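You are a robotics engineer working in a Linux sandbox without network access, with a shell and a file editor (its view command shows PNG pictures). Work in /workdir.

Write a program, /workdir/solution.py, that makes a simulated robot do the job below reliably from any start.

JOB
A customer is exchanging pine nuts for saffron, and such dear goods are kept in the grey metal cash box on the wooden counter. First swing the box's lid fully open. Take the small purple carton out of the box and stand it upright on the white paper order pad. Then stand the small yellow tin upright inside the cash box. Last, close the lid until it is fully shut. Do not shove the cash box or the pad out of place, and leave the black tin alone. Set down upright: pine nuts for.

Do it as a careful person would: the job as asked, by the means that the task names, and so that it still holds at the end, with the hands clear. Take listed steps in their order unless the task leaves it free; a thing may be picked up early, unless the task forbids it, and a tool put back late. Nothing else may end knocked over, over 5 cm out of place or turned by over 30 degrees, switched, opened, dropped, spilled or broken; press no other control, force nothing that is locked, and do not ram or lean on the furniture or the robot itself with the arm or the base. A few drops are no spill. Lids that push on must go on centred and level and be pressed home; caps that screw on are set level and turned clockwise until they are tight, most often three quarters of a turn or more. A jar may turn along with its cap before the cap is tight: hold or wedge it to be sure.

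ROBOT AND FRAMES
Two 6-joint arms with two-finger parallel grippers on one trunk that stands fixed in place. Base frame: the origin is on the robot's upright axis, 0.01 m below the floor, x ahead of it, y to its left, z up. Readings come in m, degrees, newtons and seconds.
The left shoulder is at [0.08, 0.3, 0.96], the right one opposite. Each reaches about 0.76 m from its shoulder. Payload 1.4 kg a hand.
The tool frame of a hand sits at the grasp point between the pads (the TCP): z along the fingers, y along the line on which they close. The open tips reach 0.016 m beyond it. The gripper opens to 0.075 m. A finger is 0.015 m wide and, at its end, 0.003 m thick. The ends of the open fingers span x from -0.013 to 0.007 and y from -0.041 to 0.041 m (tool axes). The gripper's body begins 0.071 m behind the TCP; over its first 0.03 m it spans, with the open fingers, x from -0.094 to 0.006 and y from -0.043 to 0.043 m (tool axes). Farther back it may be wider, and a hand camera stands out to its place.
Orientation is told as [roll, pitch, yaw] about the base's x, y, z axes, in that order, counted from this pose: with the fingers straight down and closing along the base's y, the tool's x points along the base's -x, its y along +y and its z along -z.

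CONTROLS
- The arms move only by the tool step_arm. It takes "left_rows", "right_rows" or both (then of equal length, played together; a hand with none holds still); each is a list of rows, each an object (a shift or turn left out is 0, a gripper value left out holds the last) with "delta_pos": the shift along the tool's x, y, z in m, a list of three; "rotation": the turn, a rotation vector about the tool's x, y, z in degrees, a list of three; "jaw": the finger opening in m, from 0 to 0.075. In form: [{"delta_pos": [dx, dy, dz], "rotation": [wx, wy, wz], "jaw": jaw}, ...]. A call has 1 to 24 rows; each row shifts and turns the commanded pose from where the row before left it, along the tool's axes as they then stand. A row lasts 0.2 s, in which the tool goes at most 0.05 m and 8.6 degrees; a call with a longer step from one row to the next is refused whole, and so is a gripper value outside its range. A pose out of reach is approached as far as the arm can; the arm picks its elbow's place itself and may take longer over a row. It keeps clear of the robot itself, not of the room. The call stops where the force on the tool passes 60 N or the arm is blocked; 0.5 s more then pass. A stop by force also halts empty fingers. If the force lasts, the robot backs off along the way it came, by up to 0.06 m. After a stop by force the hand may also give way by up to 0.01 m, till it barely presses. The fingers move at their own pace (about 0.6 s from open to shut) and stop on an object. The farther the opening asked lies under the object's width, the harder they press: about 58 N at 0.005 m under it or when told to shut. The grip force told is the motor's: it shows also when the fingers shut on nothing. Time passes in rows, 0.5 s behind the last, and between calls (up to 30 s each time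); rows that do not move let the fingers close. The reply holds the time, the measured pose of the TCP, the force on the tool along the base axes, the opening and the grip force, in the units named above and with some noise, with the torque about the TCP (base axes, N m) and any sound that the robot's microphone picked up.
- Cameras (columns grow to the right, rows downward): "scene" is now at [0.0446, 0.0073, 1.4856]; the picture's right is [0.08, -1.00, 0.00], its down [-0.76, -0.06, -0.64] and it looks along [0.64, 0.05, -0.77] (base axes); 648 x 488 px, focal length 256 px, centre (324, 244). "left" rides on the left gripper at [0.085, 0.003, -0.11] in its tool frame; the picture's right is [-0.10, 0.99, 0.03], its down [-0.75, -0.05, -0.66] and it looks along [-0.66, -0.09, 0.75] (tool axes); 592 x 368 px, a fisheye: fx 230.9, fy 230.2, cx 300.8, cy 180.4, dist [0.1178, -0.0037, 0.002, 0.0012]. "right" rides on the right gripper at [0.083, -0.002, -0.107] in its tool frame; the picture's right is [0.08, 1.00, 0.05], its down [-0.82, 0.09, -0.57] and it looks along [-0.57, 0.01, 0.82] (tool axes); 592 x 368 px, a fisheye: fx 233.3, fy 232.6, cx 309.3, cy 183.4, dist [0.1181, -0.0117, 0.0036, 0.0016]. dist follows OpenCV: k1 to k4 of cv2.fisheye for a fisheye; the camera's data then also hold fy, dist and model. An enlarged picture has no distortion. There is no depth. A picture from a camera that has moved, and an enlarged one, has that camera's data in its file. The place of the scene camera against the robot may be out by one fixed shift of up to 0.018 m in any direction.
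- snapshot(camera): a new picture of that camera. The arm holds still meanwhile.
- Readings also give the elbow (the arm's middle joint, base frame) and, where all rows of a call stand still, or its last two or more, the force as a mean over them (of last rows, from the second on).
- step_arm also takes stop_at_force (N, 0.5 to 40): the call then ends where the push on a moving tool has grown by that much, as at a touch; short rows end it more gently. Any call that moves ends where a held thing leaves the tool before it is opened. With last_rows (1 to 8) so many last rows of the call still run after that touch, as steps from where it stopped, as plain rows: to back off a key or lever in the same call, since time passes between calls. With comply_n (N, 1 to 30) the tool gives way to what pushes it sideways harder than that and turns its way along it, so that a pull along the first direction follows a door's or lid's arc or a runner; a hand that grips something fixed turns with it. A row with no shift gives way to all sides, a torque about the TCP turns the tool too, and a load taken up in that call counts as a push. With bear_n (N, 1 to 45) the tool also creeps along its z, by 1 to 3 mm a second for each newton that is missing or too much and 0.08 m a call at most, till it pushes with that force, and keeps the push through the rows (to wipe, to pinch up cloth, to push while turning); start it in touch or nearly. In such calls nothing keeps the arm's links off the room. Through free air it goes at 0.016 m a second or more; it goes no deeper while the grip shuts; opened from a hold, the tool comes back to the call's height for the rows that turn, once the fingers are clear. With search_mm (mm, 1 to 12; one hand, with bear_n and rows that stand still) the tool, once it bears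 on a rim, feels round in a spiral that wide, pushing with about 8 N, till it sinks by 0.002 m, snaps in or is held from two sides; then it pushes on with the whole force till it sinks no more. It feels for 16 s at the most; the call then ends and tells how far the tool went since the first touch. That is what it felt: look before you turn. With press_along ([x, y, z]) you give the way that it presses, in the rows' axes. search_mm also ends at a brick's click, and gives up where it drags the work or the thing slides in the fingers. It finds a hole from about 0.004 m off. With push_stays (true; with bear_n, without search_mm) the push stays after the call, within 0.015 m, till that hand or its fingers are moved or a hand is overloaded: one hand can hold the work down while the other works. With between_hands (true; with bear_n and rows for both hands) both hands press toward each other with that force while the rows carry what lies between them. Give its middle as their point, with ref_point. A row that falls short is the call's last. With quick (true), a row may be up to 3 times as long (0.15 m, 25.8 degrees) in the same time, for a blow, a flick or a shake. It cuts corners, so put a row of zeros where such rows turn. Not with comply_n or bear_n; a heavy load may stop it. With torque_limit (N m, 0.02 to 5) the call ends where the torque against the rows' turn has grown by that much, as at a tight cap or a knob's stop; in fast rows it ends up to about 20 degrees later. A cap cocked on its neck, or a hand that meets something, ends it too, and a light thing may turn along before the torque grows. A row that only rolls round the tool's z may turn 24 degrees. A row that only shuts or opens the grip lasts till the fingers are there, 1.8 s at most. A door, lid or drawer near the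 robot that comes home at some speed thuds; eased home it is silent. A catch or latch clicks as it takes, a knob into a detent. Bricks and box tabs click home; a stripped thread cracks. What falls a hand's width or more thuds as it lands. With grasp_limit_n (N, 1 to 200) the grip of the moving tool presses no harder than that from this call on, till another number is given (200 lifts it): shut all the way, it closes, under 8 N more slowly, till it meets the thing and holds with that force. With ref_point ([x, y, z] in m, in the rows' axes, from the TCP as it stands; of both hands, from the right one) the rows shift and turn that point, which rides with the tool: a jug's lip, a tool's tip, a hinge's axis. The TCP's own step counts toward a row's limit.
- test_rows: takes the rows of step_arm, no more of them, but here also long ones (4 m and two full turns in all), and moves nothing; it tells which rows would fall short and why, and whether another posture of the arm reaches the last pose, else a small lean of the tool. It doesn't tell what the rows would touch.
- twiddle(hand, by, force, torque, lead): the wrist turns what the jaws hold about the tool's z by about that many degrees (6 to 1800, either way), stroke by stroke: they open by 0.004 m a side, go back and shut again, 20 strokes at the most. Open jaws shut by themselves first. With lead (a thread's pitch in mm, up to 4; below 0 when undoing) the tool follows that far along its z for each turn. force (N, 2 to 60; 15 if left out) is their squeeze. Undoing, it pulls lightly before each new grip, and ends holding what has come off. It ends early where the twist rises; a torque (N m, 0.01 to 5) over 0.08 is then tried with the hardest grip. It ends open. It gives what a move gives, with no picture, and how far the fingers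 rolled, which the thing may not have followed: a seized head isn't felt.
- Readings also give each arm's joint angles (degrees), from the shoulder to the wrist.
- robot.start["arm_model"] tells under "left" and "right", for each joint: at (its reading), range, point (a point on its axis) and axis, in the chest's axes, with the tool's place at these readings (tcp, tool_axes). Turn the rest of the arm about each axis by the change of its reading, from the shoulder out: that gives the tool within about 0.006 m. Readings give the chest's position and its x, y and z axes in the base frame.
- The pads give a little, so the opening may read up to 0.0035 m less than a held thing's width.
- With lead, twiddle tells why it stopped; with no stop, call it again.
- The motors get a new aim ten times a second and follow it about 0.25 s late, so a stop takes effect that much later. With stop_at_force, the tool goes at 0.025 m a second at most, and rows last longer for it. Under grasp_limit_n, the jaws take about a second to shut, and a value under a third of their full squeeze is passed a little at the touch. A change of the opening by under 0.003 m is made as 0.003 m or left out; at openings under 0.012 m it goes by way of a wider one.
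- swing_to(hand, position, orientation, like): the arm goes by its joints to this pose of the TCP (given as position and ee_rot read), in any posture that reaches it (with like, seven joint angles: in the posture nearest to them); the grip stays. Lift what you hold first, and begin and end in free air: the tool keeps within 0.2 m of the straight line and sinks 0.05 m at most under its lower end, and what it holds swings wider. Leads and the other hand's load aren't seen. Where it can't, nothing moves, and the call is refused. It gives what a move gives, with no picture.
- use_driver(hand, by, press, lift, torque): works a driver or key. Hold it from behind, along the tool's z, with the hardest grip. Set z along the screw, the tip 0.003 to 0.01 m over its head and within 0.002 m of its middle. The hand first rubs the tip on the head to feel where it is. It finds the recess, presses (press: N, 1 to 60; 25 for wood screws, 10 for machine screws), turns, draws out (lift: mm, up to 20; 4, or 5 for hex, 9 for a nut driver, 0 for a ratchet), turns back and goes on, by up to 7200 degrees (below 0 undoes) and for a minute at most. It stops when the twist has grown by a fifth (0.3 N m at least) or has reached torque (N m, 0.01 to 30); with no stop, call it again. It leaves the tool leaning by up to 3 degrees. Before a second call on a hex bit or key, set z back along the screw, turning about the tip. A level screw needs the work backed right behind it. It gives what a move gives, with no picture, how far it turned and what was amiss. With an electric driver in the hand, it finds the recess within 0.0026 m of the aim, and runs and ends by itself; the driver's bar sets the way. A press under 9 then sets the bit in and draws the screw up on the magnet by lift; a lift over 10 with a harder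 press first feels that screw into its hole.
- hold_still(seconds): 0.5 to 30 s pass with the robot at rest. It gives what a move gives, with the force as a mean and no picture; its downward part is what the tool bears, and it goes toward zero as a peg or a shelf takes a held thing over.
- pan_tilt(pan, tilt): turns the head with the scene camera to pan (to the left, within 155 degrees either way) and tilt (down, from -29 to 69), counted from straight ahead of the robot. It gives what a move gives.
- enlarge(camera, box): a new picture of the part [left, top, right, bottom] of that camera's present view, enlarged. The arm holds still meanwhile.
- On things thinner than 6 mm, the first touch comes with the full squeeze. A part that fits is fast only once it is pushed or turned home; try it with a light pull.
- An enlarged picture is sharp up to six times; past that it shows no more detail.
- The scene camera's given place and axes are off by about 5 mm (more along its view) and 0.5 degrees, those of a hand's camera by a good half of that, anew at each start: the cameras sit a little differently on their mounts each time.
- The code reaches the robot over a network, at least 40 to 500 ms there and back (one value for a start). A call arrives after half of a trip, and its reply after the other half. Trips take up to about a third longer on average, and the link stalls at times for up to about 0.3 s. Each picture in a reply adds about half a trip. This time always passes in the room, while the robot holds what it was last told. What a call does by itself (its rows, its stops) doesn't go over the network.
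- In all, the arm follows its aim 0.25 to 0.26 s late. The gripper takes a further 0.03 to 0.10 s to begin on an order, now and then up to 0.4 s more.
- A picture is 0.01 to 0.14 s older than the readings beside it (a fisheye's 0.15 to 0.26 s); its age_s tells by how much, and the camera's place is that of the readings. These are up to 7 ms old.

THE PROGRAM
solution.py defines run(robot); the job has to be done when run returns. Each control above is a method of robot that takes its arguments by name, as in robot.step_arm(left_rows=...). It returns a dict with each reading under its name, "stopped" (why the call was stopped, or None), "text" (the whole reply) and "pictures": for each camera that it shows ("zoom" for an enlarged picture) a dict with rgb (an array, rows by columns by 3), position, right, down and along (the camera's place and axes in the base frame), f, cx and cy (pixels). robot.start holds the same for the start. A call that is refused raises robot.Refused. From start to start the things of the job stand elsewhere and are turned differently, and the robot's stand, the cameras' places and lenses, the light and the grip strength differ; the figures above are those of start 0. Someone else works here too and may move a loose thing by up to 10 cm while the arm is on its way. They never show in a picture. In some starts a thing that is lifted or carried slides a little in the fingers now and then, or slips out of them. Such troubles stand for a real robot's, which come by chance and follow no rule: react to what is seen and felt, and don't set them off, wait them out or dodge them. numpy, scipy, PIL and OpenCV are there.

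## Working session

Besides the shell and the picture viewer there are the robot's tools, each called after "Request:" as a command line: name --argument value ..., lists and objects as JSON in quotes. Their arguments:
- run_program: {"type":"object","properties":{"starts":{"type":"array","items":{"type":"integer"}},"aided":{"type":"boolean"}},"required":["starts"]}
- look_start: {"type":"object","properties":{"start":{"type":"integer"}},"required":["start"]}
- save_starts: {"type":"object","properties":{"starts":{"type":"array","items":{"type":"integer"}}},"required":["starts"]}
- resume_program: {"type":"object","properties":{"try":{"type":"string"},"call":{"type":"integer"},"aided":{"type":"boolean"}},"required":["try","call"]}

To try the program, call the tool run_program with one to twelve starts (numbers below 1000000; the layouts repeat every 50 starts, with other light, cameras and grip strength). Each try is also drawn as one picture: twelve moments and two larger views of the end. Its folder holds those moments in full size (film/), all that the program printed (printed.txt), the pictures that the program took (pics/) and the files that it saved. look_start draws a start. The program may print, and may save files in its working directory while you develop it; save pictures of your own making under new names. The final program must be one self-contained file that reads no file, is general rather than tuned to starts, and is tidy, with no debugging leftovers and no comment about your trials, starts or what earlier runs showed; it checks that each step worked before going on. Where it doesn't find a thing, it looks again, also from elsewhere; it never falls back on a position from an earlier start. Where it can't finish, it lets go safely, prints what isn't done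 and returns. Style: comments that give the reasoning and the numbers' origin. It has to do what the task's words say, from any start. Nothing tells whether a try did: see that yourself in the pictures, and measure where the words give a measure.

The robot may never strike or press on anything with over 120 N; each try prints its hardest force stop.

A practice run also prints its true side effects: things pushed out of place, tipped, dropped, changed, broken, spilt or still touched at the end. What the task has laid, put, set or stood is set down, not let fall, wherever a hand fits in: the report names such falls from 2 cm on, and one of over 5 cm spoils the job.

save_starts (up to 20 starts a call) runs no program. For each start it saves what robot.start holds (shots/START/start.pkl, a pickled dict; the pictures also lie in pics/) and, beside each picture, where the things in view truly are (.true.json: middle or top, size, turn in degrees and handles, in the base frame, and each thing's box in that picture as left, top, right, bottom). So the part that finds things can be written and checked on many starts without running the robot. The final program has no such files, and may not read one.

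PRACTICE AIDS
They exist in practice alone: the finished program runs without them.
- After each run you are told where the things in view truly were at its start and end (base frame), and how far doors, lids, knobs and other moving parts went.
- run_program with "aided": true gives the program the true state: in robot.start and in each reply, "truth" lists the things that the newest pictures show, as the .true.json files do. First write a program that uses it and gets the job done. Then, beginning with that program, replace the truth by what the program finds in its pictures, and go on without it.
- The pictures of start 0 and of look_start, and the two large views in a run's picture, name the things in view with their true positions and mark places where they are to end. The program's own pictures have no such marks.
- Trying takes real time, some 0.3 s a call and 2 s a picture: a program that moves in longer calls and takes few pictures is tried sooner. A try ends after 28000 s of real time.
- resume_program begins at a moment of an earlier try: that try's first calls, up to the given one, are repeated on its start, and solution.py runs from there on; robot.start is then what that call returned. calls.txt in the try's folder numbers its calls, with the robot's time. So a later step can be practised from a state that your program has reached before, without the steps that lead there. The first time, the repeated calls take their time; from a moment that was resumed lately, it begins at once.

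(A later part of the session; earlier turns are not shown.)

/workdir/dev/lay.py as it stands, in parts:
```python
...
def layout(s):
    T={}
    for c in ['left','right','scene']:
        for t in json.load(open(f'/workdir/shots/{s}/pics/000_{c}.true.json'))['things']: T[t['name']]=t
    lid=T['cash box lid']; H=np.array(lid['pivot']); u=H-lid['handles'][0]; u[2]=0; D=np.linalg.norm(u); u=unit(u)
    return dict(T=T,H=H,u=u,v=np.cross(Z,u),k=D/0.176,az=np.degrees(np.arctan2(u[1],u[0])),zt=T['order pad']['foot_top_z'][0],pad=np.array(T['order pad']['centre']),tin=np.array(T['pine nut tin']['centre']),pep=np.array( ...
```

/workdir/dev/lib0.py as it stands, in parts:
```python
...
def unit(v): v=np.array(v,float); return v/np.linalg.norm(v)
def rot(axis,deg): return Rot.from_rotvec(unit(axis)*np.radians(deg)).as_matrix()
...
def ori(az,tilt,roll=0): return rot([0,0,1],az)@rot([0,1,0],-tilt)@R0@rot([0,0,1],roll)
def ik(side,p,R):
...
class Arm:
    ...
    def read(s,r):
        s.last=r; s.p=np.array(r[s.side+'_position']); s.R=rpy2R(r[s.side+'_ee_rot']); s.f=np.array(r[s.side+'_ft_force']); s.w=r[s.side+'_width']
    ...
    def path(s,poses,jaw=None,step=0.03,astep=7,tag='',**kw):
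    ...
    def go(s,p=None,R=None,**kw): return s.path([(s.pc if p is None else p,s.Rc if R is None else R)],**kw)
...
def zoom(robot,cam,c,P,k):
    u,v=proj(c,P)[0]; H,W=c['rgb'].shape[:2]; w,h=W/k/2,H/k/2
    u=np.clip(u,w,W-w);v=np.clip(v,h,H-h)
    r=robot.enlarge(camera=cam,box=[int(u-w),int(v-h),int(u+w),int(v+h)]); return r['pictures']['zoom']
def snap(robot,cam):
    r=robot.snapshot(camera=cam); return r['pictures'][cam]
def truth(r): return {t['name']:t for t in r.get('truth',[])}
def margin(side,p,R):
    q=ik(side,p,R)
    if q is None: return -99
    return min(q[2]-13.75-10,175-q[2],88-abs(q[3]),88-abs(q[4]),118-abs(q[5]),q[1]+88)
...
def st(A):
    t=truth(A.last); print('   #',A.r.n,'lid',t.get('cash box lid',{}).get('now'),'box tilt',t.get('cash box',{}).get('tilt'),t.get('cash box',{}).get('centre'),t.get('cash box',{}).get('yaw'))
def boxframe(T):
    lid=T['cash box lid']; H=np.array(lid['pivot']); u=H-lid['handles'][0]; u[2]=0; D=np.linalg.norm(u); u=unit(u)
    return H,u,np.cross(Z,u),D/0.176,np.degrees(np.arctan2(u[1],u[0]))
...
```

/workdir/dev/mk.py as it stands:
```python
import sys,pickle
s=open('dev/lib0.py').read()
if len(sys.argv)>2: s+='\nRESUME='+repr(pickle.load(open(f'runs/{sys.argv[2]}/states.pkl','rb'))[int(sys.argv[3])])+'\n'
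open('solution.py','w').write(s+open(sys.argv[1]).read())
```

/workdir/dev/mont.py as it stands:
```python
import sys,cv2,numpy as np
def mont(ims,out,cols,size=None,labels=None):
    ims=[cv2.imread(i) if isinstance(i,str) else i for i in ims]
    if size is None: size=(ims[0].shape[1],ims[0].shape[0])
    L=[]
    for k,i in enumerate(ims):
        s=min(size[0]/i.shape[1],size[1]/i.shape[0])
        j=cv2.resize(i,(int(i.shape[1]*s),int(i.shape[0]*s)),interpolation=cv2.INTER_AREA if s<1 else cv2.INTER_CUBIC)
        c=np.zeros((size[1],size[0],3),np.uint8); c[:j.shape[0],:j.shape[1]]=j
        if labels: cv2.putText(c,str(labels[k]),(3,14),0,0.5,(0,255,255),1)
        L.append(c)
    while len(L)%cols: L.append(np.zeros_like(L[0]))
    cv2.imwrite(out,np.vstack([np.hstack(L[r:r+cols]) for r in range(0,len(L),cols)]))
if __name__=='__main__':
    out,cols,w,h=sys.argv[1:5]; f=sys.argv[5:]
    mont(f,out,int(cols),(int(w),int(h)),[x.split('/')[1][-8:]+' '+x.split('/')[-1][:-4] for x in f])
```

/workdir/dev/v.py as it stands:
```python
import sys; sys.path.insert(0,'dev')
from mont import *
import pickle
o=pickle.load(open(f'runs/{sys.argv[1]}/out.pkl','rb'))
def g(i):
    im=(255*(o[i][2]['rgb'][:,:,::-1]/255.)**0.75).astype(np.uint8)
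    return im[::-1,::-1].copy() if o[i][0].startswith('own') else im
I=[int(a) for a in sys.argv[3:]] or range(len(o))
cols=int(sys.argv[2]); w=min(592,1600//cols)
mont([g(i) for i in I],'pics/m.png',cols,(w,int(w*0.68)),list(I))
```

Request:
resume_program --try "runs/016_start0" --call 49 --aided true

```text
start 0: the program ran to its end; ended at 48 s after 13 calls; force stops 0; side effects: cash box lid is still touched; picture: runs/017_start0/film.png
truly, at the start (base frame, m): cash box lid middle [0.509, 0.063, 0.988], turned to -0.0 degrees (shut 0.0, open 105.0); saffron carton middle [0.491, 0.065, 0.944], turned 82.0 degrees; order pad middle [0.626, -0.152, 0.914], turned 174.0 degrees; pine nut tin middle [0.506, -0.137, 0.939], turned -167.0 degrees; pepper tin middle [0.435, -0.318, 0.939], turned 79.0 degrees; cash box middle [0.511, 0.063, 0.937], turned -98.0 degrees; cash register void key middle [0.656, -0.343, 1.078], slid to -0.0 (shut 0.0, open 0.004); cash register drawer release key middle [0.662, -0.395, 1.078], slid to -0.0 (shut 0.0, open 0.004); cash register drawer middle [0.683, -0.491, 0.944], slid to 0.0 (shut 0.0, open 0.24); cash register bag key middle [0.706, -0.337, 1.078], slid to -0.0 (shut 0.0, open 0.004)
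truly, at the end (base frame, m): cash box lid middle [0.512, 0.062, 0.993], turned to 0.1 degrees (shut 0.0, open 105.0); saffron carton middle [0.491, 0.065, 0.95], turned 82.0 degrees; order pad middle [0.626, -0.152, 0.914], turned 174.0 degrees; pine nut tin middle [0.506, -0.137, 0.939], turned -167.0 degrees; cash box middle [0.51, 0.062, 0.942], turned -98.0 degrees; pepper tin middle [0.435, -0.318, 0.939], turned 79.0 degrees; cash register void key middle [0.656, -0.343, 1.078], slid to -0.0 (shut 0.0, open 0.004); cash register drawer release key middle [0.662, -0.395, 1.078], slid to -0.0 (shut 0.0, open 0.004); cash register bag key middle [0.706, -0.337, 1.078], slid to -0.0 (shut 0.0, open 0.004); cash register juice key middle [0.712, -0.388, 1.078], slid to -0.0 (shut 0.0, open 0.004); cash register total key middle [0.675, -0.498, 1.078], slid to -0.0 (shut 0.0, open 0.004)
truly, parts that move: cash box lid turns from 0 (shut) to 105 (open) degrees: -0 at the start, -0 to 0.1 on the way, 0.1 at the end; cash register void key slides from 0 (shut) to 4 (open) mm: -0 at the start, -0 to -0 on the way, -0 at the end; cash register drawer release key slides from 0 (shut) to 4 (open) mm: -0 at the start, -0 to -0 on the way, -0 at the end; cash register drawer slides from 0 (shut) to 240 (open) mm: 0 at the start, 0 to 0 on the way, 0 at the end; cash register bag key slides from 0 (shut) to 4 (open) mm: -0 at the start, -0 to -0 on the way, -0 at the end; cash register juice key slides from 0 (shut) to 4 (open) mm: -0 at the start, -0 to -0 on the way, -0 at the end; cash register total key slides from 0 (shut) to 4 (open) mm: -0 at the start, -0 to -0 on the way, -0 at the end
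 l t 41.7 p [0.4136 0.0767 0.9769] err [ -0.6   2.1 -69.9] [10.4 10.7  0.4] F [ 1.6 -1.1 -6. ] dq,push [-0.1 -2.3 -1.6 -9.9 -0.2 -2.2] [-1.6  0.5  7.3] w 0.0077 57.8 []
   # 52 lid 0.1 box tilt 1 [0.511, 0.062, 0.939] -98.0
 l t 42.5 p [0.4138 0.077  0.9782] err [ -0.1   2.1 -73.5] [11.2 11.2  0.4] F [ 1.5 -1.5 -9.8] dq,push [ -0.2  -2.3  -1.7 -10.6  -0.1  -2.5] [-1.9  0.6  7.9] w 0.0077 57.9 []
   # 53 lid 0.1 box tilt 2 [0.511, 0.062, 0.939] -98.0
 l t 43.2 p [0.4136 0.0767 0.979 ] err [  0.1   1.5 -77.7] [11.8 11.9  0.4] F [ 1.9 -0.2 -6.7] dq,push [ -0.1  -2.3  -1.8 -11.4  -0.2  -2.6] [-1.5  0.4  8.3] w 0.0077 57.6 []
   # 54 lid 0.1 box tilt 2 [0.511, 0.062, 0.94] -98.0
 l t 44.0 p [0.4142 0.0771 0.9799] err [  1.1   1.5 -81.7] [12.5 12.4  0.6] F [  4.6  -3.7 -10.6] dq,push [ -0.2  -2.6  -1.9 -11.6  -0.2  -2.9] [-1.8  0.5  8.6] w 0.0077 58.0 []
   # 55 lid 0.1 box tilt 2 [0.511, 0.062, 0.94] -98.0
 l t 44.8 p [0.4144 0.0773 0.9801] err [  1.8   1.3 -86.4] [13.2 13.2  0.6] F [  2.3  -1.  -10. ] dq,push [ -0.3  -2.7  -2.1 -12.4  -0.1  -3. ] [-2.2  0.8  9.2] w 0.0077 57.7 []
   # 56 lid 0.1 box tilt 2 [0.511, 0.062, 0.94] -98.0
 l t 45.5 p [0.4141 0.0769 0.9817] err [  2.1   0.4 -89.8] [13.8 13.8  0.6] F [  2.5  -1.2 -11.3] dq,push [ -0.1  -2.6  -2.2 -13.2  -0.2  -3.1] [-1.6  0.4  9.7] w 0.0077 58.6 []
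   # 57 lid 0.1 box tilt 3 [0.511, 0.062, 0.941] -98.0
 l t 46.5 p [0.4142 0.0767 0.9826] err [  3.5  -0.8 -98.6] [15.  15.1  0.7] F [-2.5  1.7 -2.8] dq,push [ -0.1  -3.1  -2.4 -14.1  -0.2  -3.4] [-1.4  0.3 10.3] w 0.0077 57.9 []
   # 58 lid 0.1 box tilt 3 [0.511, 0.062, 0.941] -98.0
 l t 47.6 p [0.4148 0.0767 0.9847] err [   5.7   -2.1 -106.2] [16.5 16.8  0.8] F [-0.8  0.1 -3.4] dq,push [ -0.2  -2.6  -2.4 -16.7  -0.1  -3.6] [-3.   1.2 12.2] w 0.0077 58.4 []
   # 59 lid 0.1 box tilt 4 [0.511, 0.062, 0.942] -98.0
calls 62
```

```bash
cd /workdir; cat > dev/p7.py <<'EOF'
def main(robot,L,R,out):
    L.read(robot.hold_still(seconds=0.5)); H,u,v,k,az=boxframe(truth(L.last))
    c=snap(robot,'scene'); lip=H-0.1715*k*u+0.006*Z
    def pic():
        out.append(('hand',L.last,zoom(robot,'scene',c,lip,4)))
        h=snap(robot,'left'); out.append(('ownz',L.last,zoom(robot,'left',h,L.p+0.016*L.R[:,2],2)))
    p0,Q=L.pc.copy(),L.Rc.copy(); H0=H
    L.go(jaw=0.075); pic()
    for rise,step in ((0.06,0.03),(0.07,0.0499),(0.08,0.08),(0.1,0.1)):
        H=boxframe(truth(L.last))[0]; p=p0+(H-H0)
        L.go(p-0.005*Z,step=0.01)
        L.path([(p+min(i*step-0.005,rise)*Z,Q) for i in range(1,int(np.ceil((rise+0.0049)/step))+1)],step=0.15,quick=step>0.05); st(L)
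        t=truth(L.last)
        if t['cash box lid']['now']>1: break
    pic()
EOF
python dev/mk.py dev/p7.py 016_start0 35
```

```text
(no output)
```

Request:
resume_program --try "runs/016_start0" --call 35 --aided true

```text
start 0: the program ran to its end; ended at 43 s after 17 calls; force stops 0; side effects: none; picture: runs/018_start0/film.png
truly, at the start (base frame, m): cash box lid middle [0.509, 0.063, 0.988], turned to -0.0 degrees (shut 0.0, open 105.0); saffron carton middle [0.491, 0.065, 0.944], turned 82.0 degrees; order pad middle [0.626, -0.152, 0.914], turned 174.0 degrees; pine nut tin middle [0.506, -0.137, 0.939], turned -167.0 degrees; pepper tin middle [0.435, -0.318, 0.939], turned 79.0 degrees; cash box middle [0.511, 0.063, 0.937], turned -98.0 degrees; cash register void key middle [0.656, -0.343, 1.078], slid to -0.0 (shut 0.0, open 0.004); cash register drawer release key middle [0.662, -0.395, 1.078], slid to -0.0 (shut 0.0, open 0.004); cash register drawer middle [0.683, -0.491, 0.944], slid to 0.0 (shut 0.0, open 0.24); cash register bag key middle [0.706, -0.337, 1.078], slid to -0.0 (shut 0.0, open 0.004)
truly, at the end (base frame, m): cash box lid middle [0.525, 0.056, 0.988], turned to -0.0 degrees (shut 0.0, open 105.0); saffron carton middle [0.507, 0.058, 0.944], turned 85.0 degrees; order pad middle [0.626, -0.152, 0.914], turned 174.0 degrees; pine nut tin middle [0.506, -0.137, 0.939], turned -167.0 degrees; cash box middle [0.528, 0.056, 0.937], turned -95.0 degrees; pepper tin middle [0.435, -0.318, 0.939], turned 79.0 degrees; cash register void key middle [0.656, -0.343, 1.078], slid to -0.0 (shut 0.0, open 0.004); cash register drawer release key middle [0.662, -0.395, 1.078], slid to -0.0 (shut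 0.0, open 0.004); cash register bag key middle [0.706, -0.337, 1.078], slid to -0.0 (shut 0.0, open 0.004); cash register juice key middle [0.712, -0.388, 1.078], slid to -0.0 (shut 0.0, open 0.004); cash register total key middle [0.675, -0.498, 1.078], slid to -0.0 (shut 0.0, open 0.004)
truly, parts that move: cash box lid turns from 0 (shut) to 105 (open) degrees: -0 at the start, -0 to -0 on the way, -0 at the end; cash register void key slides from 0 (shut) to 4 (open) mm: -0 at the start, -0 to -0 on the way, -0 at the end; cash register drawer release key slides from 0 (shut) to 4 (open) mm: -0 at the start, -0 to -0 on the way, -0 at the end; cash register drawer slides from 0 (shut) to 240 (open) mm: 0 at the start, 0 to 0 on the way, 0 at the end; cash register bag key slides from 0 (shut) to 4 (open) mm: -0 at the start, -0 to -0 on the way, -0 at the end; cash register juice key slides from 0 (shut) to 4 (open) mm: -0 at the start, -0 to -0 on the way, -0 at the end; cash register total key slides from 0 (shut) to 4 (open) mm: -0 at the start, -0 to -0 on the way, -0 at the end
 l t 30.9 p [0.4133 0.0782 0.9698] err [-0.9  1.4 -2.5] [0.2 0.5 0.3] F [-2.4  1.2  2. ] dq,push [ 0.   0.1 -0.3 -0.4 -0.3  0.2] [ 1.7 -1.2  0. ] w 0.0747 0.1 []
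 l t 31.9 p [0.4139 0.078  0.9675] err [-0.3  1.2  0.2] [0.  0.1 0.3] F [-2.1  0.2  2.7] dq,push [ 0.   0.3 -0.2 -0.3 -0.3  0.1] [ 1.1 -0.8  0.1] w 0.0747 0.1 []
 l t 33.1 p [0.411  0.0792 1.0079] err [ -3.2   2.4 -24.4] [2.3 3.  0.1] F [-0.6  0.6 -4.3] dq,push [ 0.1 -1.5 -1.4 -0.9 -0.2 -0.1] [ 2.  -1.2  0.4] w 0.075 0.8 []
   # 43 lid -0.0 box tilt 0 [0.51, 0.063, 0.937] -99.0
 l t 35.0 p [0.4129 0.0773 1.0023] err [-0.3  0.5 35. ] [-4.6 -5.6  0.5] F [-7.   4.4  7.4] dq,push [ 0.3  1.8 -0.   5.3 -0.7  0.3] [ 6.4 -3.8 -3.5] w 0.0742 0.0 []
 l t 36.0 p [0.4126 0.0773 1.033 ] err [-0.6  0.5 -9.3] [0.1 0.6 0.4] F [ 0.9  0.1 -4.6] dq,push [ 0.2 -1.3 -0.9  1.5 -0.6  0.4] [ 2.  -1.5 -1.3] w 0.0747 0.1 []
   # 45 lid -0.0 box tilt 0 [0.518, 0.06, 0.937] -97.0
 l t 38.1 p [0.4204 0.0724 1.0063] err [-1.8 -2.4 39. ] [-4.9 -6.1  0.1] F [-8.5  3.5  7. ] dq,push [ 0.7  2.2  0.1  5.3 -0.8  0.4] [ 7.7 -4.5 -3.4] w 0.0742 0.1 []
 l t 39.1 p [0.4199 0.0757 1.0552] err [-2.3  0.9  2.9] [-0.4 -0.   0.3] F [-3.3  0.8 -1.6] dq,push [ 0.3  1.  -0.2 -0.7 -0.6  0.4] [ 6.9 -3.9 -0.3] w 0.0747 0.1 []
   # 47 lid -0.0 box tilt 0 [0.526, 0.057, 0.937] -96.0
 l t 41.5 p [0.4304 0.0732 1.0131] err [ 0.2 -1.6 45.8] [-5.7 -7.4  0.1] F [-10.    2.7   8.2] dq,push [ 0.3  1.9  0.5  6.8 -0.4  0.4] [ 5.1 -2.9 -4.4] w 0.0742 0.0 []
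 l t 42.4 p [0.4351 0.0759 1.068 ] err [ 4.9  1.1 -4.3] [-0.2  0.2  0.4] F [ 0.  -1.4 -2.3] dq,push [-0.6 -1.4  0.2  1.   0.2  0.3] [-10.3   5.1   0.3] w 0.0747 0.0 []
   # 49 lid -0.0 box tilt 0 [0.528, 0.056, 0.937] -95.0
calls 52
```

```bash
cd /workdir; python dev/v.py 016_start0 3 | tail -1
```

```text
(no output)
```

View /workdir/pics/m.png

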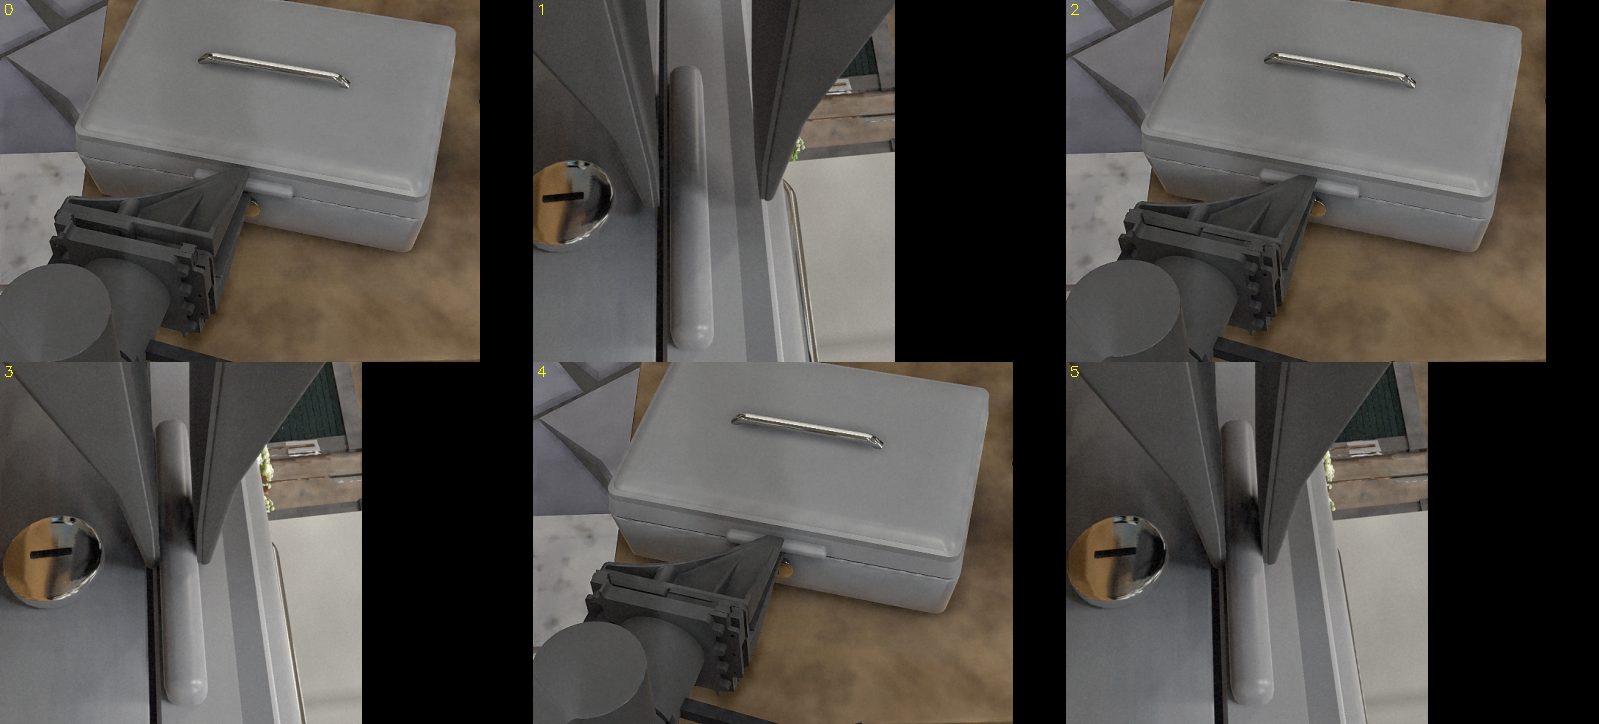

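```bash
cd /workdir; cat > dev/p7.py <<'EOF'
def main(robot,L,R,out):
    L.read(robot.hold_still(seconds=0.5)); H,u,v,k,az=boxframe(truth(L.last))
    c=snap(robot,'scene'); lip=H-0.1715*k*u+0.006*Z
    def pic():
        out.append(('hand',L.last,zoom(robot,'scene',c,lip,4)))
        h=snap(robot,'left'); out.append(('ownz',L.last,zoom(robot,'left',h,L.p+0.016*L.R[:,2],2)))
    p0,Q=L.pc.copy(),L.Rc.copy(); H0=H
    L.go(jaw=0.075)
    for rise,step in ((0.07,0.0499),(0.08,0.08),(0.12,0.12)):
        H=boxframe(truth(L.last))[0]; p=p0+(H-H0)
        L.path([(L.pc-0.025*u,Q),(p-0.025*u,Q)]); L.go(p+0.004*u,step=0.005)
        for i in range(6):
            L.go(L.pc+0.003*u)
            if (boxframe(truth(L.last))[0]-H)@u>0.0005 or (L.pc-L.p)@u>0.0045: break
        p=L.pc.copy(); print('tip u',(L.p+0.016*L.R[:,2]-0.0375*Q[:,1]*np.sign(Q[2,1])-H)@u); pic()
        L.path([(p+min(i*step,rise)*Z,Q) for i in range(1,int(np.ceil((rise-1e-4)/step))+1)],step=0.15,quick=step>0.05); st(L)
        t=truth(L.last); pic()
        if t['cash box lid']['now']>1: break
EOF
python dev/mk.py dev/p7.py 016_start0 35
```

```text
(no output)
```

Request:
resume_program --try "runs/016_start0" --call 35 --aided true

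```text
start 0: the program ran to its end; ended at 48 s after 36 calls; force stops 0; side effects: cash box lid is still touched; picture: runs/019_start0/film.png
truly, at the start (base frame, m): cash box lid middle [0.509, 0.063, 0.988], turned to -0.0 degrees (shut 0.0, open 105.0); saffron carton middle [0.491, 0.065, 0.944], turned 82.0 degrees; order pad middle [0.626, -0.152, 0.914], turned 174.0 degrees; pine nut tin middle [0.506, -0.137, 0.939], turned -167.0 degrees; pepper tin middle [0.435, -0.318, 0.939], turned 79.0 degrees; cash box middle [0.511, 0.063, 0.937], turned -98.0 degrees; cash register void key middle [0.656, -0.343, 1.078], slid to -0.0 (shut 0.0, open 0.004); cash register drawer release key middle [0.662, -0.395, 1.078], slid to -0.0 (shut 0.0, open 0.004); cash register drawer middle [0.683, -0.491, 0.944], slid to 0.0 (shut 0.0, open 0.24); cash register bag key middle [0.706, -0.337, 1.078], slid to -0.0 (shut 0.0, open 0.004)
truly, at the end (base frame, m): cash box lid middle [0.512, 0.065, 1.017], turned to 20.1 degrees (shut 0.0, open 105.0); saffron carton middle [0.481, 0.07, 0.944], turned 80.0 degrees; order pad middle [0.626, -0.152, 0.914], turned 174.0 degrees; pine nut tin middle [0.506, -0.137, 0.939], turned -167.0 degrees; cash box top [0.501, 0.067, 0.914], turned -100.0 degrees; cash box middle [0.501, 0.067, 0.937], turned -100.0 degrees; pepper tin middle [0.435, -0.318, 0.939], turned 79.0 degrees; cash register void key middle [0.656, -0.343, 1.078], slid to -0.0 (shut 0.0, open 0.004); cash register drawer release key middle [0.662, -0.395, 1.078], slid to -0.0 (shut 0.0, open 0.004); cash register bag key middle [0.706, -0.337, 1.078], slid to -0.0 (shut 0.0, open 0.004); cash register juice key middle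 [0.712, -0.388, 1.078], slid to -0.0 (shut 0.0, open 0.004); cash register total key middle [0.675, -0.498, 1.078], slid to -0.0 (shut 0.0, open 0.004)
truly, parts that move: cash box lid turns from 0 (shut) to 105 (open) degrees: -0 at the start, -0 to 20.1 on the way, 20.1 at the end; cash register void key slides from 0 (shut) to 4 (open) mm: -0 at the start, -0 to -0 on the way, -0 at the end; cash register drawer release key slides from 0 (shut) to 4 (open) mm: -0 at the start, -0 to -0 on the way, -0 at the end; cash register drawer slides from 0 (shut) to 240 (open) mm: 0 at the start, 0 to 0 on the way, 0 at the end; cash register bag key slides from 0 (shut) to 4 (open) mm: -0 at the start, -0 to -0 on the way, -0 at the end; cash register juice key slides from 0 (shut) to 4 (open) mm: -0 at the start, -0 to -0 on the way, -0 at the end; cash register total key slides from 0 (shut) to 4 (open) mm: -0 at the start, -0 to -0 on the way, -0 at the end
0.3  0.4] F [-4.5  1.5  1.7] dq,push [ 0.5 -0.2 -0.2  0.8 -0.8  0.2] [ 3.8 -2.6 -1. ] w 0.0747 0.0 []
 l t 34.4 p [0.4186 0.0757 0.9737] err [-2.6 -0.1  1.4] [-0.4 -0.3  0.3] F [-5.5  2.1  1.5] dq,push [ 0.5  0.2 -0.5  0.7 -0.8  0.2] [ 5.6 -3.5 -1.1] w 0.0747 0.0 []
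 l t 35.2 p [0.4189 0.0758 0.9734] err [-5.2  0.4  1.1] [-0.4 -0.3  0.1] F [-9.   3.7  3.4] dq,push [ 0.7  0.5 -1.1  1.  -0.7  0.2] [ 9.4 -5.2 -1.6] w 0.0745 0.0 []
tip u -0.16729540473455773
 l t 36.4 p [0.4178 0.078  1.0045] err [ -6.3   2.6 -37.8] [ 3.9  5.4 -0.2] F [ 0.8 -0.7 -8.6] dq,push [ 0.2 -1.4 -1.7 -3.6 -0.1 -0. ] [ 2.8 -1.5  2. ] w 0.075 1.1 []
   # 46 lid 0.0 box tilt 0 [0.51, 0.063, 0.937] -99.0
 l t 38.0 p [0.3888 0.0807 0.9788] err [0.3 0.3 6.5] [-0.1 -0.3  0.1] F [0.7 1.4 5. ] dq,push [-0.1  2.   0.3 -2.  -0.  -0.2] [-0.6  0.2  1.4] w 0.0747 0.1 []
 l t 39.8 p [0.4149 0.0773 0.9734] err [-2.3  1.1  1.1] [-0.1 -0.1  0.4] F [-3.3  2.5  2.8] dq,push [ 0.4  0.6 -0.5 -0.  -0.7  0.1] [ 5.  -3.1 -0.5] w 0.0747 0.1 []
 l t 40.5 p [0.4179 0.0776 0.9734] err [-2.3  1.8  1.1] [-0.1 -0.2  0.3] F [-5.3  1.7  1.1] dq,push [ 0.2  0.5 -0.6  0.3 -0.4  0.1] [ 4.7 -2.7 -0.7] w 0.0747 0.1 []
 l t 41.3 p [0.4181 0.0776 0.9731] err [-5.   2.2  0.8] [-0.1 -0.2  0.2] F [-9.9  3.1  4.7] dq,push [ 0.4  0.8 -1.2  0.6 -0.5  0.1] [ 9.1 -4.9 -1.3] w 0.0745 0.0 []
tip u -0.16735637717111282
 l t 42.3 p [0.4138 0.0791 1.0045] err [ -9.3   3.7 -47.8] [ 5.3  7.1 -0.3] F [-0.1  0.1 -5.4] dq,push [ 0.4 -1.1 -2.2 -5.5 -0.2 -0.2] [ 5.9 -3.2  2.3] w 0.075 1.9 []
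   # 57 lid 0.0 box tilt 0 [0.503, 0.066, 0.937] -99.0
 l t 43.9 p [0.3851 0.0836 0.9771] err [2.6 1.2 4.8] [-0.1 -0.3 -0.1] F [-0.2  1.6  4.3] dq,push [-0.8  1.2  0.4 -1.2  0.9 -0.3] [-5.5  3.4  1.4] w 0.0747 0.1 []
 l t 45.6 p [0.4109 0.08   0.9732] err [-0.3  1.8  0.9] [-0.1 -0.2  0.2] F [-1.6  0.7  1.8] dq,push [-0.2  0.2 -0.3  0.3 -0.   0. ] [ 1.1 -0.6 -0.3] w 0.0747 0.0 []
 l t 46.4 p [0.4112 0.0801 0.9731] err [-3.   2.3  0.8] [-0.1 -0.1 -0. ] F [-5.6  1.8  2.8] dq,push [-0.   0.7 -0.9  0.2  0.1  0. ] [ 4.9 -2.4 -0.6] w 0.0747 0.2 []
 l t 47.2 p [0.4113 0.08   0.973 ] err [-5.8  2.6  0.7] [-0.1 -0.1 -0. ] F [-9.   4.6  4.3] dq,push [ 0.3  1.1 -1.4  0.4 -0.3  0.1] [ 9.7 -5.  -1.3] w 0.0745 0.1 []
tip u -0.16821033983463782
 l t 48.2 p [0.4167 0.081  1.0656] err [ -0.4   3.6 -26.7] [ 3.2  4.1 -0.8] F [-1.7  0.6 -3. ] dq,push [-1.2 -0.6 -0.8 -3.6  1.9 -0.5] [-5.6  4.5  3.8] w 0.075 0.7 []
   # 68 lid 20.1 box tilt 0 [0.501, 0.067, 0.937] -100.0
calls 71
```

```bash
cd /workdir; cat > dev/p7.py <<'EOF'
def main(robot,L,R,out):
    L.read(robot.hold_still(seconds=0.5)); T=truth(L.last); H=np.array(T['cash box lid']['pivot']); v=unit(T['cash box lid']['axis']); u=np.cross(v,Z); az=np.degrees(np.arctan2(u[1],u[0]))
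    c=snap(robot,'scene'); lip=H-0.1715*u+0.006*Z
    def pic():
        out.append(('hand',L.last,zoom(robot,'scene',c,H-0.07*u+0.05*Z,3)))
        h=snap(robot,'left'); out.append(('own',L.last,h))
    pic(); Q=L.Rc.copy()
    L.go(L.pc+0.025*u,step=0.005); st(L)
    for i in range(3):
        L.go(L.pc-0.015*Z,step=0.005); st(L)
    L.read(robot.hold_still(seconds=2)); st(L); pic()
    def tcp(a,r,Q,w): return H+rot(v,a)@(-r*u-0.003*Z)-0.016*Q[:,2]+w/2*Q[:,1]*np.sign(Q[2,1])
    L.go(tcp(22,0.15,Q,0.05),jaw=0.05); L.go(tcp(24,0.15,Q,0.025),jaw=0.025); L.go(tcp(26,0.15,Q,0),jaw=0); st(L)
    for a in (35,45,55,65,75,85,92,98,104,108):
        Q=ori(az-8,min(85+(a-25)*0.6,100),-90); p=tcp(a,0.145,Q,0)
        if margin('left',p,Q)<0: print('margin',a,ik('left',p,Q))
        L.go(p,Q,step=0.01); st(L)
        if a in (55,85,108): pic()
    L.go(L.pc-0.08*u); L.read(robot.hold_still(seconds=2)); st(L); pic()
EOF
python dev/mk.py dev/p7.py 019_start0 68
```

```text
(no output)
```

Request:
resume_program --try "runs/019_start0" --call 68 --aided true

```text
start 0: the program ran to its end; ended at 76 s after 34 calls; force stops 0; side effects: none; picture: runs/020_start0/film.png
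truly, at the start (base frame, m): cash box lid middle [0.509, 0.063, 0.988], turned to -0.0 degrees (shut 0.0, open 105.0); saffron carton middle [0.491, 0.065, 0.944], turned 82.0 degrees; order pad middle [0.626, -0.152, 0.914], turned 174.0 degrees; pine nut tin middle [0.506, -0.137, 0.939], turned -167.0 degrees; pepper tin middle [0.435, -0.318, 0.939], turned 79.0 degrees; cash box middle [0.511, 0.063, 0.937], turned -98.0 degrees; cash register void key middle [0.656, -0.343, 1.078], slid to -0.0 (shut 0.0, open 0.004); cash register drawer release key middle [0.662, -0.395, 1.078], slid to -0.0 (shut 0.0, open 0.004); cash register drawer middle [0.683, -0.491, 0.944], slid to 0.0 (shut 0.0, open 0.24); cash register bag key middle [0.706, -0.337, 1.078], slid to -0.0 (shut 0.0, open 0.004)
truly, at the end (base frame, m): cash box lid middle [0.555, 0.049, 0.988], turned to -0.0 degrees (shut 0.0, open 105.0); order pad middle [0.626, -0.152, 0.914], turned 174.0 degrees; pine nut tin middle [0.506, -0.137, 0.939], turned -167.0 degrees; cash box middle [0.558, 0.049, 0.937], turned -99.0 degrees; pepper tin middle [0.435, -0.318, 0.939], turned 79.0 degrees; cash register void key middle [0.656, -0.343, 1.078], slid to -0.0 (shut 0.0, open 0.004); cash register drawer release key middle [0.662, -0.395, 1.078], slid to -0.0 (shut 0.0, open 0.004); cash register bag key middle [0.706, -0.337, 1.078], slid to -0.0 (shut 0.0, open 0.004); cash register juice key middle [0.712, -0.388, 1.078], slid to -0.0 (shut 0.0, open 0.004); cash register total key middle [0.675, -0.498, 1.078], slid to -0.0 (shut 0.0, open 0.004)
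truly, parts that move: cash box lid turns from 0 (shut) to 105 (open) degrees: -0 at the start, -0 to 31.5 on the way, -0 at the end; cash register void key slides from 0 (shut) to 4 (open) mm: -0 at the start, -0 to -0 on the way, -0 at the end; cash register drawer release key slides from 0 (shut) to 4 (open) mm: -0 at the start, -0 to -0 on the way, -0 at the end; cash register drawer slides from 0 (shut) to 240 (open) mm: 0 at the start, 0 to 0 on the way, 0 at the end; cash register bag key slides from 0 (shut) to 4 (open) mm: -0 at the start, -0 to -0 on the way, -0 at the end; cash register juice key slides from 0 (shut) to 4 (open) mm: -0 at the start, -0 to -0 on the way, -0 at the end; cash register total key slides from 0 (shut) to 4 (open) mm: -0 at the start, -0 to -0 on the way, -0 at the end; cash register granita key slides from 0 (shut) to 4 (open) mm: -0 at the start, -0 to -0 on the way, -0 at the end
466 0.081  1.0111] err [ -6.4   3.7 -34.3] [2.1 6.3 0.1] F [-8.4  2.3 -4.5] dq,push [-0.  -0.2 -2.  -4.5 -0.1  1.1] [ 7.8 -5.   2.1] w 0.0077 58.6 []
   # 83 lid 12.9 box tilt 0 [0.542, 0.056, 0.937] -98.0
 l t 62.9 p [0.4633 0.076  1.0143] err [ -5.4   1.4 -49.2] [ 3.5  9.  -0. ] F [-6.4  2.2 -1.4] dq,push [ 0.2 -0.5 -2.3 -6.9 -0.3  0.9] [ 5.7 -3.8  4.3] w 0.0077 57.6 []
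   # 84 lid 14.1 box tilt 0 [0.557, 0.049, 0.937] -99.0
 l t 64.4 p [0.4817 0.0721 1.0742] err [0. 0. 0.] [0. 0. 0.] F [0.1 0.2 0.4] dq,push [0. 0. 0. 0. 0. 0.] [0. 0. 0.] w 0.0 41.4 ['heard: click', 'stopped in row 3 (left hand): the held thing left the tool; the commanded pose is now the measured one']
   # 85 lid -0.0 box tilt 0 [0.558, 0.049, 0.937] -99.0
 l t 66.0 p [0.5058 0.068  1.093 ] err [-3.1  0.4  0.6] [-0.3 -0.1  0.2] F [-3.9  0.6 -1.6] dq,push [ 0.3  0.5 -0.7  0.5 -0.6  0.1] [ 2.4 -2.   0.2] w 0.0 41.4 []
   # 88 lid -0.0 box tilt 0 [0.558, 0.049, 0.937] -99.0
 l t 67.1 p [0.5298 0.0654 1.1046] err [-2.3  1.8  3.1] [-0.3 -0.5  0.3] F [-3.9  2.2  1.1] dq,push [ 0.1  0.6 -0.6  0.6 -0.4 -0. ] [ 2.7 -2.1  0.2] w 0.0 41.0 []
   # 89 lid -0.0 box tilt 0 [0.558, 0.049, 0.937] -99.0
 l t 68.3 p [0.5533 0.0604 1.1093] err [-3.3  1.   2.9] [-0.2 -0.5  0.3] F [-6.1  1.6  0.5] dq,push [ 0.2  0.7 -0.8  0.6 -0.5 -0.1] [ 2.2 -1.8  0.1] w 0.0 41.7 []
   # 90 lid -0.0 box tilt 0 [0.558, 0.049, 0.937] -99.0
 l t 69.4 p [0.5707 0.0565 1.1104] err [-3.3  0.   3.2] [-0.2 -0.5  0.2] F [-7.6  1.5 -0.2] dq,push [ 0.3  0.7 -0.7  0.5 -0.5 -0.1] [ 1.  -1.  -0.1] w 0.0 41.6 []
   # 93 lid -0.0 box tilt 0 [0.558, 0.049, 0.937] -99.0
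 l t 70.3 p [0.5858 0.0551 1.1104] err [-3.2  1.2  4.2] [-0.2 -0.6  0.3] F [-4.1  1.4  0.1] dq,push [ 0.1  0.8 -0.7  0.5 -0.5 -0.1] [ 1.9 -1.5  0. ] w 0.0 41.4 []
   # 94 lid -0.0 box tilt 0 [0.558, 0.049, 0.937] -99.0
 l t 71.3 p [0.601  0.0516 1.1069] err [-2.7  0.2  3.3] [-0.2 -0.6  0.3] F [-5.5  0.9  0.1] dq,push [ 0.2  0.5 -0.6  0.7 -0.6 -0.1] [ 0.2 -0.6 -0.4] w 0.0 41.1 []
   # 95 lid -0.0 box tilt 0 [0.558, 0.049, 0.937] -99.0
 l t 72.3 p [0.6105 0.0509 1.1048] err [-2.8  1.2  3.7] [-0.2 -0.6  0.3] F [-4.9  0.8  0.3] dq,push [ 0.1  0.7 -0.7  0.7 -0.4 -0.1] [ 1.6 -1.3 -0.1] w 0.0 41.3 []
   # 96 lid -0.0 box tilt 0 [0.558, 0.049, 0.937] -99.0
 l t 73.6 p [0.5374 0.0632 1.099 ] err [ 2.9 -0.  -2.1] [-0.   0.5 -0.1] F [ 4.3 -2.8 -2.6] dq,push [-0.2 -0.5  0.6 -0.6  0.2  0.3] [-2.2  1.5 -0. ] w 0.0 41.9 []
   # 100 lid -0.0 box tilt 0 [0.558, 0.049, 0.937] -99.0
calls 102
```

```bash
cd /workdir; cut -c1-250 runs/020_start0/printed.txt | head -14; python dev/v.py 020_start0 3 0 1 2 3 4 5
```

```text
 l t 51.0 p [0.4341 0.0708 1.08  ] err [ -7.7  -2.3 -12.3] [ 1.6  2.1 -1.7] F [-8.4  3.4 -0.8] dq,push [ 0.3  0.9 -1.1 -2.4  1.4 -0.3] [ 9.2 -3.4  0.4] w 0.0747 0.0 []
   # 73 lid 26.1 box tilt 0 [0.509, 0.06, 0.937] -96.0
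 l t 52.2 p [0.4392 0.0709 1.0923] err [-2.6 -2.2 15. ] [-1.  -1.9 -0.8] F [-6.4  2.9  4.4] dq,push [ 0.2  1.2  0.5  0.6  0.6 -0.3] [ 4.2 -1.5 -0.7] w 0.0745 0.0 []
   # 74 lid 31.5 box tilt 0 [0.509, 0.06, 0.937] -96.0
 l t 53.3 p [0.4396 0.0661 1.0835] err [-2.2 -7.  21.2] [-2.4 -3.  -2.1] F [-5.2  1.5  5.3] dq,push [0.2 0.7 0.8 2.2 1.9 0.2] [-1.   2.6 -1.5] w 0.0747 0.0 []
   # 75 lid 28.3 box tilt 0 [0.515, 0.056, 0.937] -93.0
 l t 54.5 p [0.4352 0.0649 1.0361] err [ -6.6  -8.2 -11.2] [ 0.8  2.2 -2.7] F [-4.5  0.4 -0.1] dq,push [ 0.5 -0.1 -0.3 -2.   2.3  0.3] [1.5 1.7 1.3] w 0.075 0.2 []
   # 76 lid 10.7 box tilt 0 [0.526, 0.055, 0.937] -94.0
   # 77 lid 10.6 box tilt 0 [0.526, 0.055, 0.937] -94.0
 l t 58.5 p [0.4317 0.0705 1.0239] err [ -3.6  -7.9 -20.8] [ 1.9  3.4 -2. ] F [ 3.  -3.5 -2.9] dq,push [ 0.6 -1.4  0.  -2.5  1.5  0.2] [-5.3  4.5  2.8] w 0.05 1.1 []
 l t 59.2 p [0.4311 0.0724 1.0199] err [ -5.1  -5.9 -17.2] [ 1.9  3.  -1.8] F [ 0.3 -1.9 -0.2] dq,push [ 0.5 -0.5 -0.2 -2.7  1.3 -0.1] [-0.2  1.6  2.1] w 0.0253 1.3 []
 l t 60.5 p [0.4316 0.073  1.0164] err [ -5.6  -5.1 -13.1] [ 0.4  2.9 -1.5] F [-3.  -1.3  0.8] dq,push [ 0.5  0.  -0.3 -2.8  1.2  1.2] [ 2.6 -0.1  1.4] w 0.0077 58.1 []
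   # 82 lid 14.8 box tilt 0 [0.525, 0.055, 0.937] -94.0
 l t 61.7 p [0.4466 0.081  1.0111] err [ -6.4   3.7 -34.3] [2.1 6.3 0.1] F [-8.4  2.3 -4.5] dq,push [-0.  -0.2 -2.  -4.5 -0.1  1.1] [ 7.8 -5.   2.1] w 0.0077 58.6 []
```

View /workdir/pics/m.png

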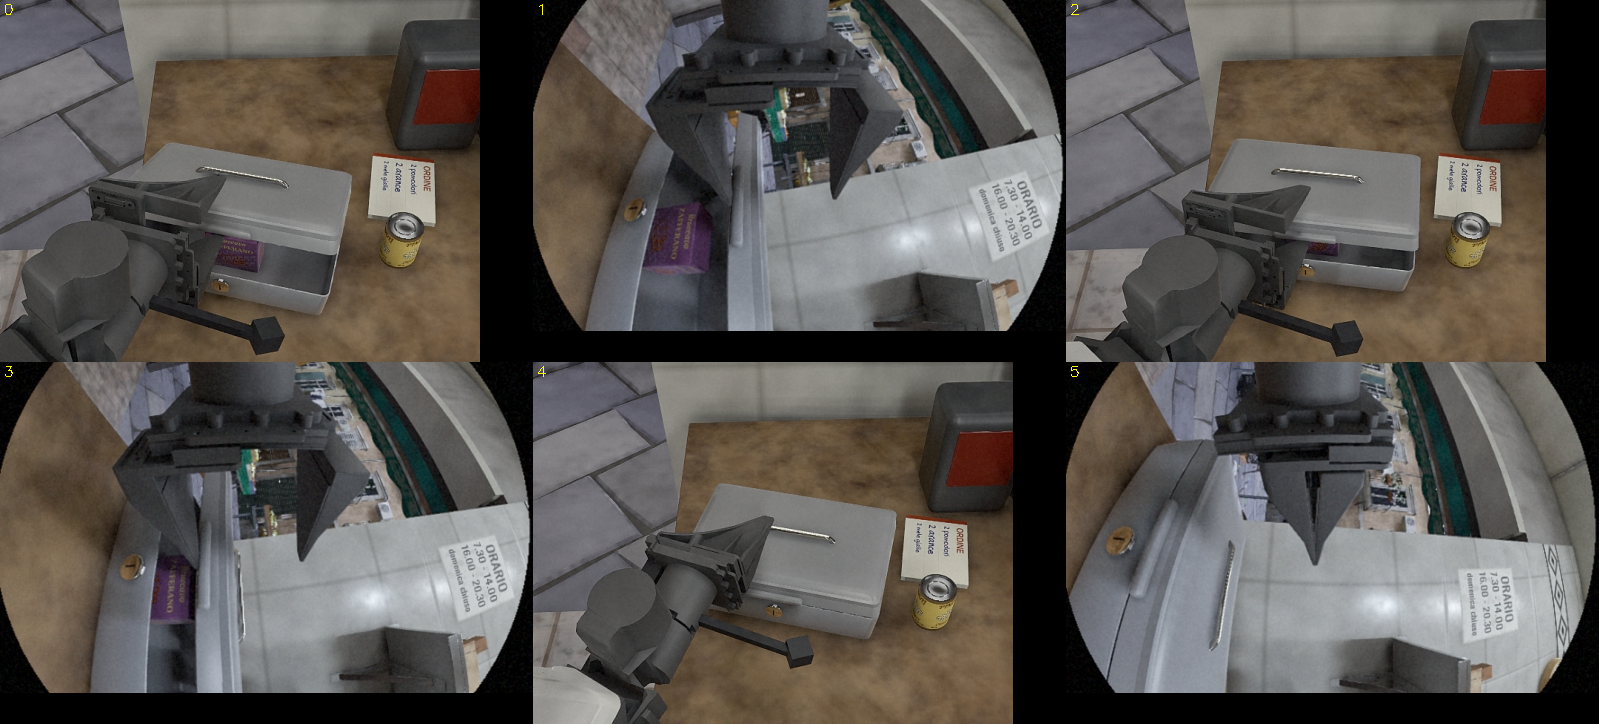

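```bash
cd /workdir; cat dev/lay.py; cat > dev/t6.py <<'EOF'
import sys; sys.path.insert(0,'dev')
from lib0 import *
from lay import layout
for s in range(50):
    T=layout(s); H,u,v,k,az=boxframe(T)
    line=f'{s:2d} H {H[0]:.3f} {H[1]:+.3f} az {az:+3.0f} k {k:.2f}'
    for side,roll in (('left',-90),('left',90),('right',90),('right',-90)):
        line+=' |'
        for d in (0,-15,-30) if side=='left' else (0,15,30):
            best=0
            for t in range(85,50,-5):
                Q=ori(az+d,t,roll); up=Q[:,1]*np.sign(Q[2,1])
                ok=True
                for P in (H-0.168*k*u-0.033*Z,H-0.168*k*u,H+rot(v,25)@(-0.168*k*u),H+rot(v,25)@(-0.168*k*u)+0.05*Z):
                    ok&=margin(side,P-0.016*Q[:,2]+0.0375*up,Q)>3
                if ok: best=t;break
            line+=f' {best:2d}'
    line+=' || over:'
    for side in ('left','right'):
        b=0
        for a in range(105,40,-5):
            P=H+rot(v,a)@(-0.165*k*u)+(0.02 if side=='left' else -0.02)*v
            B=np.array([0.06,0.3 if side=='left' else -0.3]); rad=np.degrees(np.arctan2(*(P[:2]-B)[::-1]))
            if any(margin(side,P-0.016*ori(rad,t,-90)[:,2],ori(rad,t,-90))>0 for t in range(70,110,5)): b=a;break
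        line+=f' {b}'
    print(line)
EOF
python dev/t6.py
```

```text
import sys; sys.path.insert(0,'/workdir/dev')
from lib0 import *
import json
Z=np.array([0,0,1.])
def layout(s):
    T={}
    for c in ['left','right','scene']:
        for t in json.load(open(f'/workdir/shots/{s}/pics/000_{c}.true.json'))['things']: T[t['name']]=t
    lid=T['cash box lid']; H=np.array(lid['pivot']); u=H-lid['handles'][0]; u[2]=0; D=np.linalg.norm(u); u=unit(u)
    return dict(T=T,H=H,u=u,v=np.cross(Z,u),k=D/0.176,az=np.degrees(np.arctan2(u[1],u[0])),zt=T['order pad']['foot_top_z'][0],pad=np.array(T['order pad']['centre']),tin=np.array(T['pine nut tin']['centre']),pep=np.array(T['pepper tin']['centre']))Traceback (most recent call last):
  File "/workdir/dev/t6.py", line 5, in <module>
    T=layout(s); H,u,v,k,az=boxframe(T)
                            ~~~~~~~~^^^
  File "/workdir/dev/lib0.py", line 85, in boxframe
    lid=T['cash box lid']; H=np.array(lid['pivot']); u=H-lid['handles'][0]; u[2]=0; D=np.linalg.norm(u); u=unit(u)
        ~^^^^^^^^^^^^^^^^
KeyError: 'cash box lid'
```

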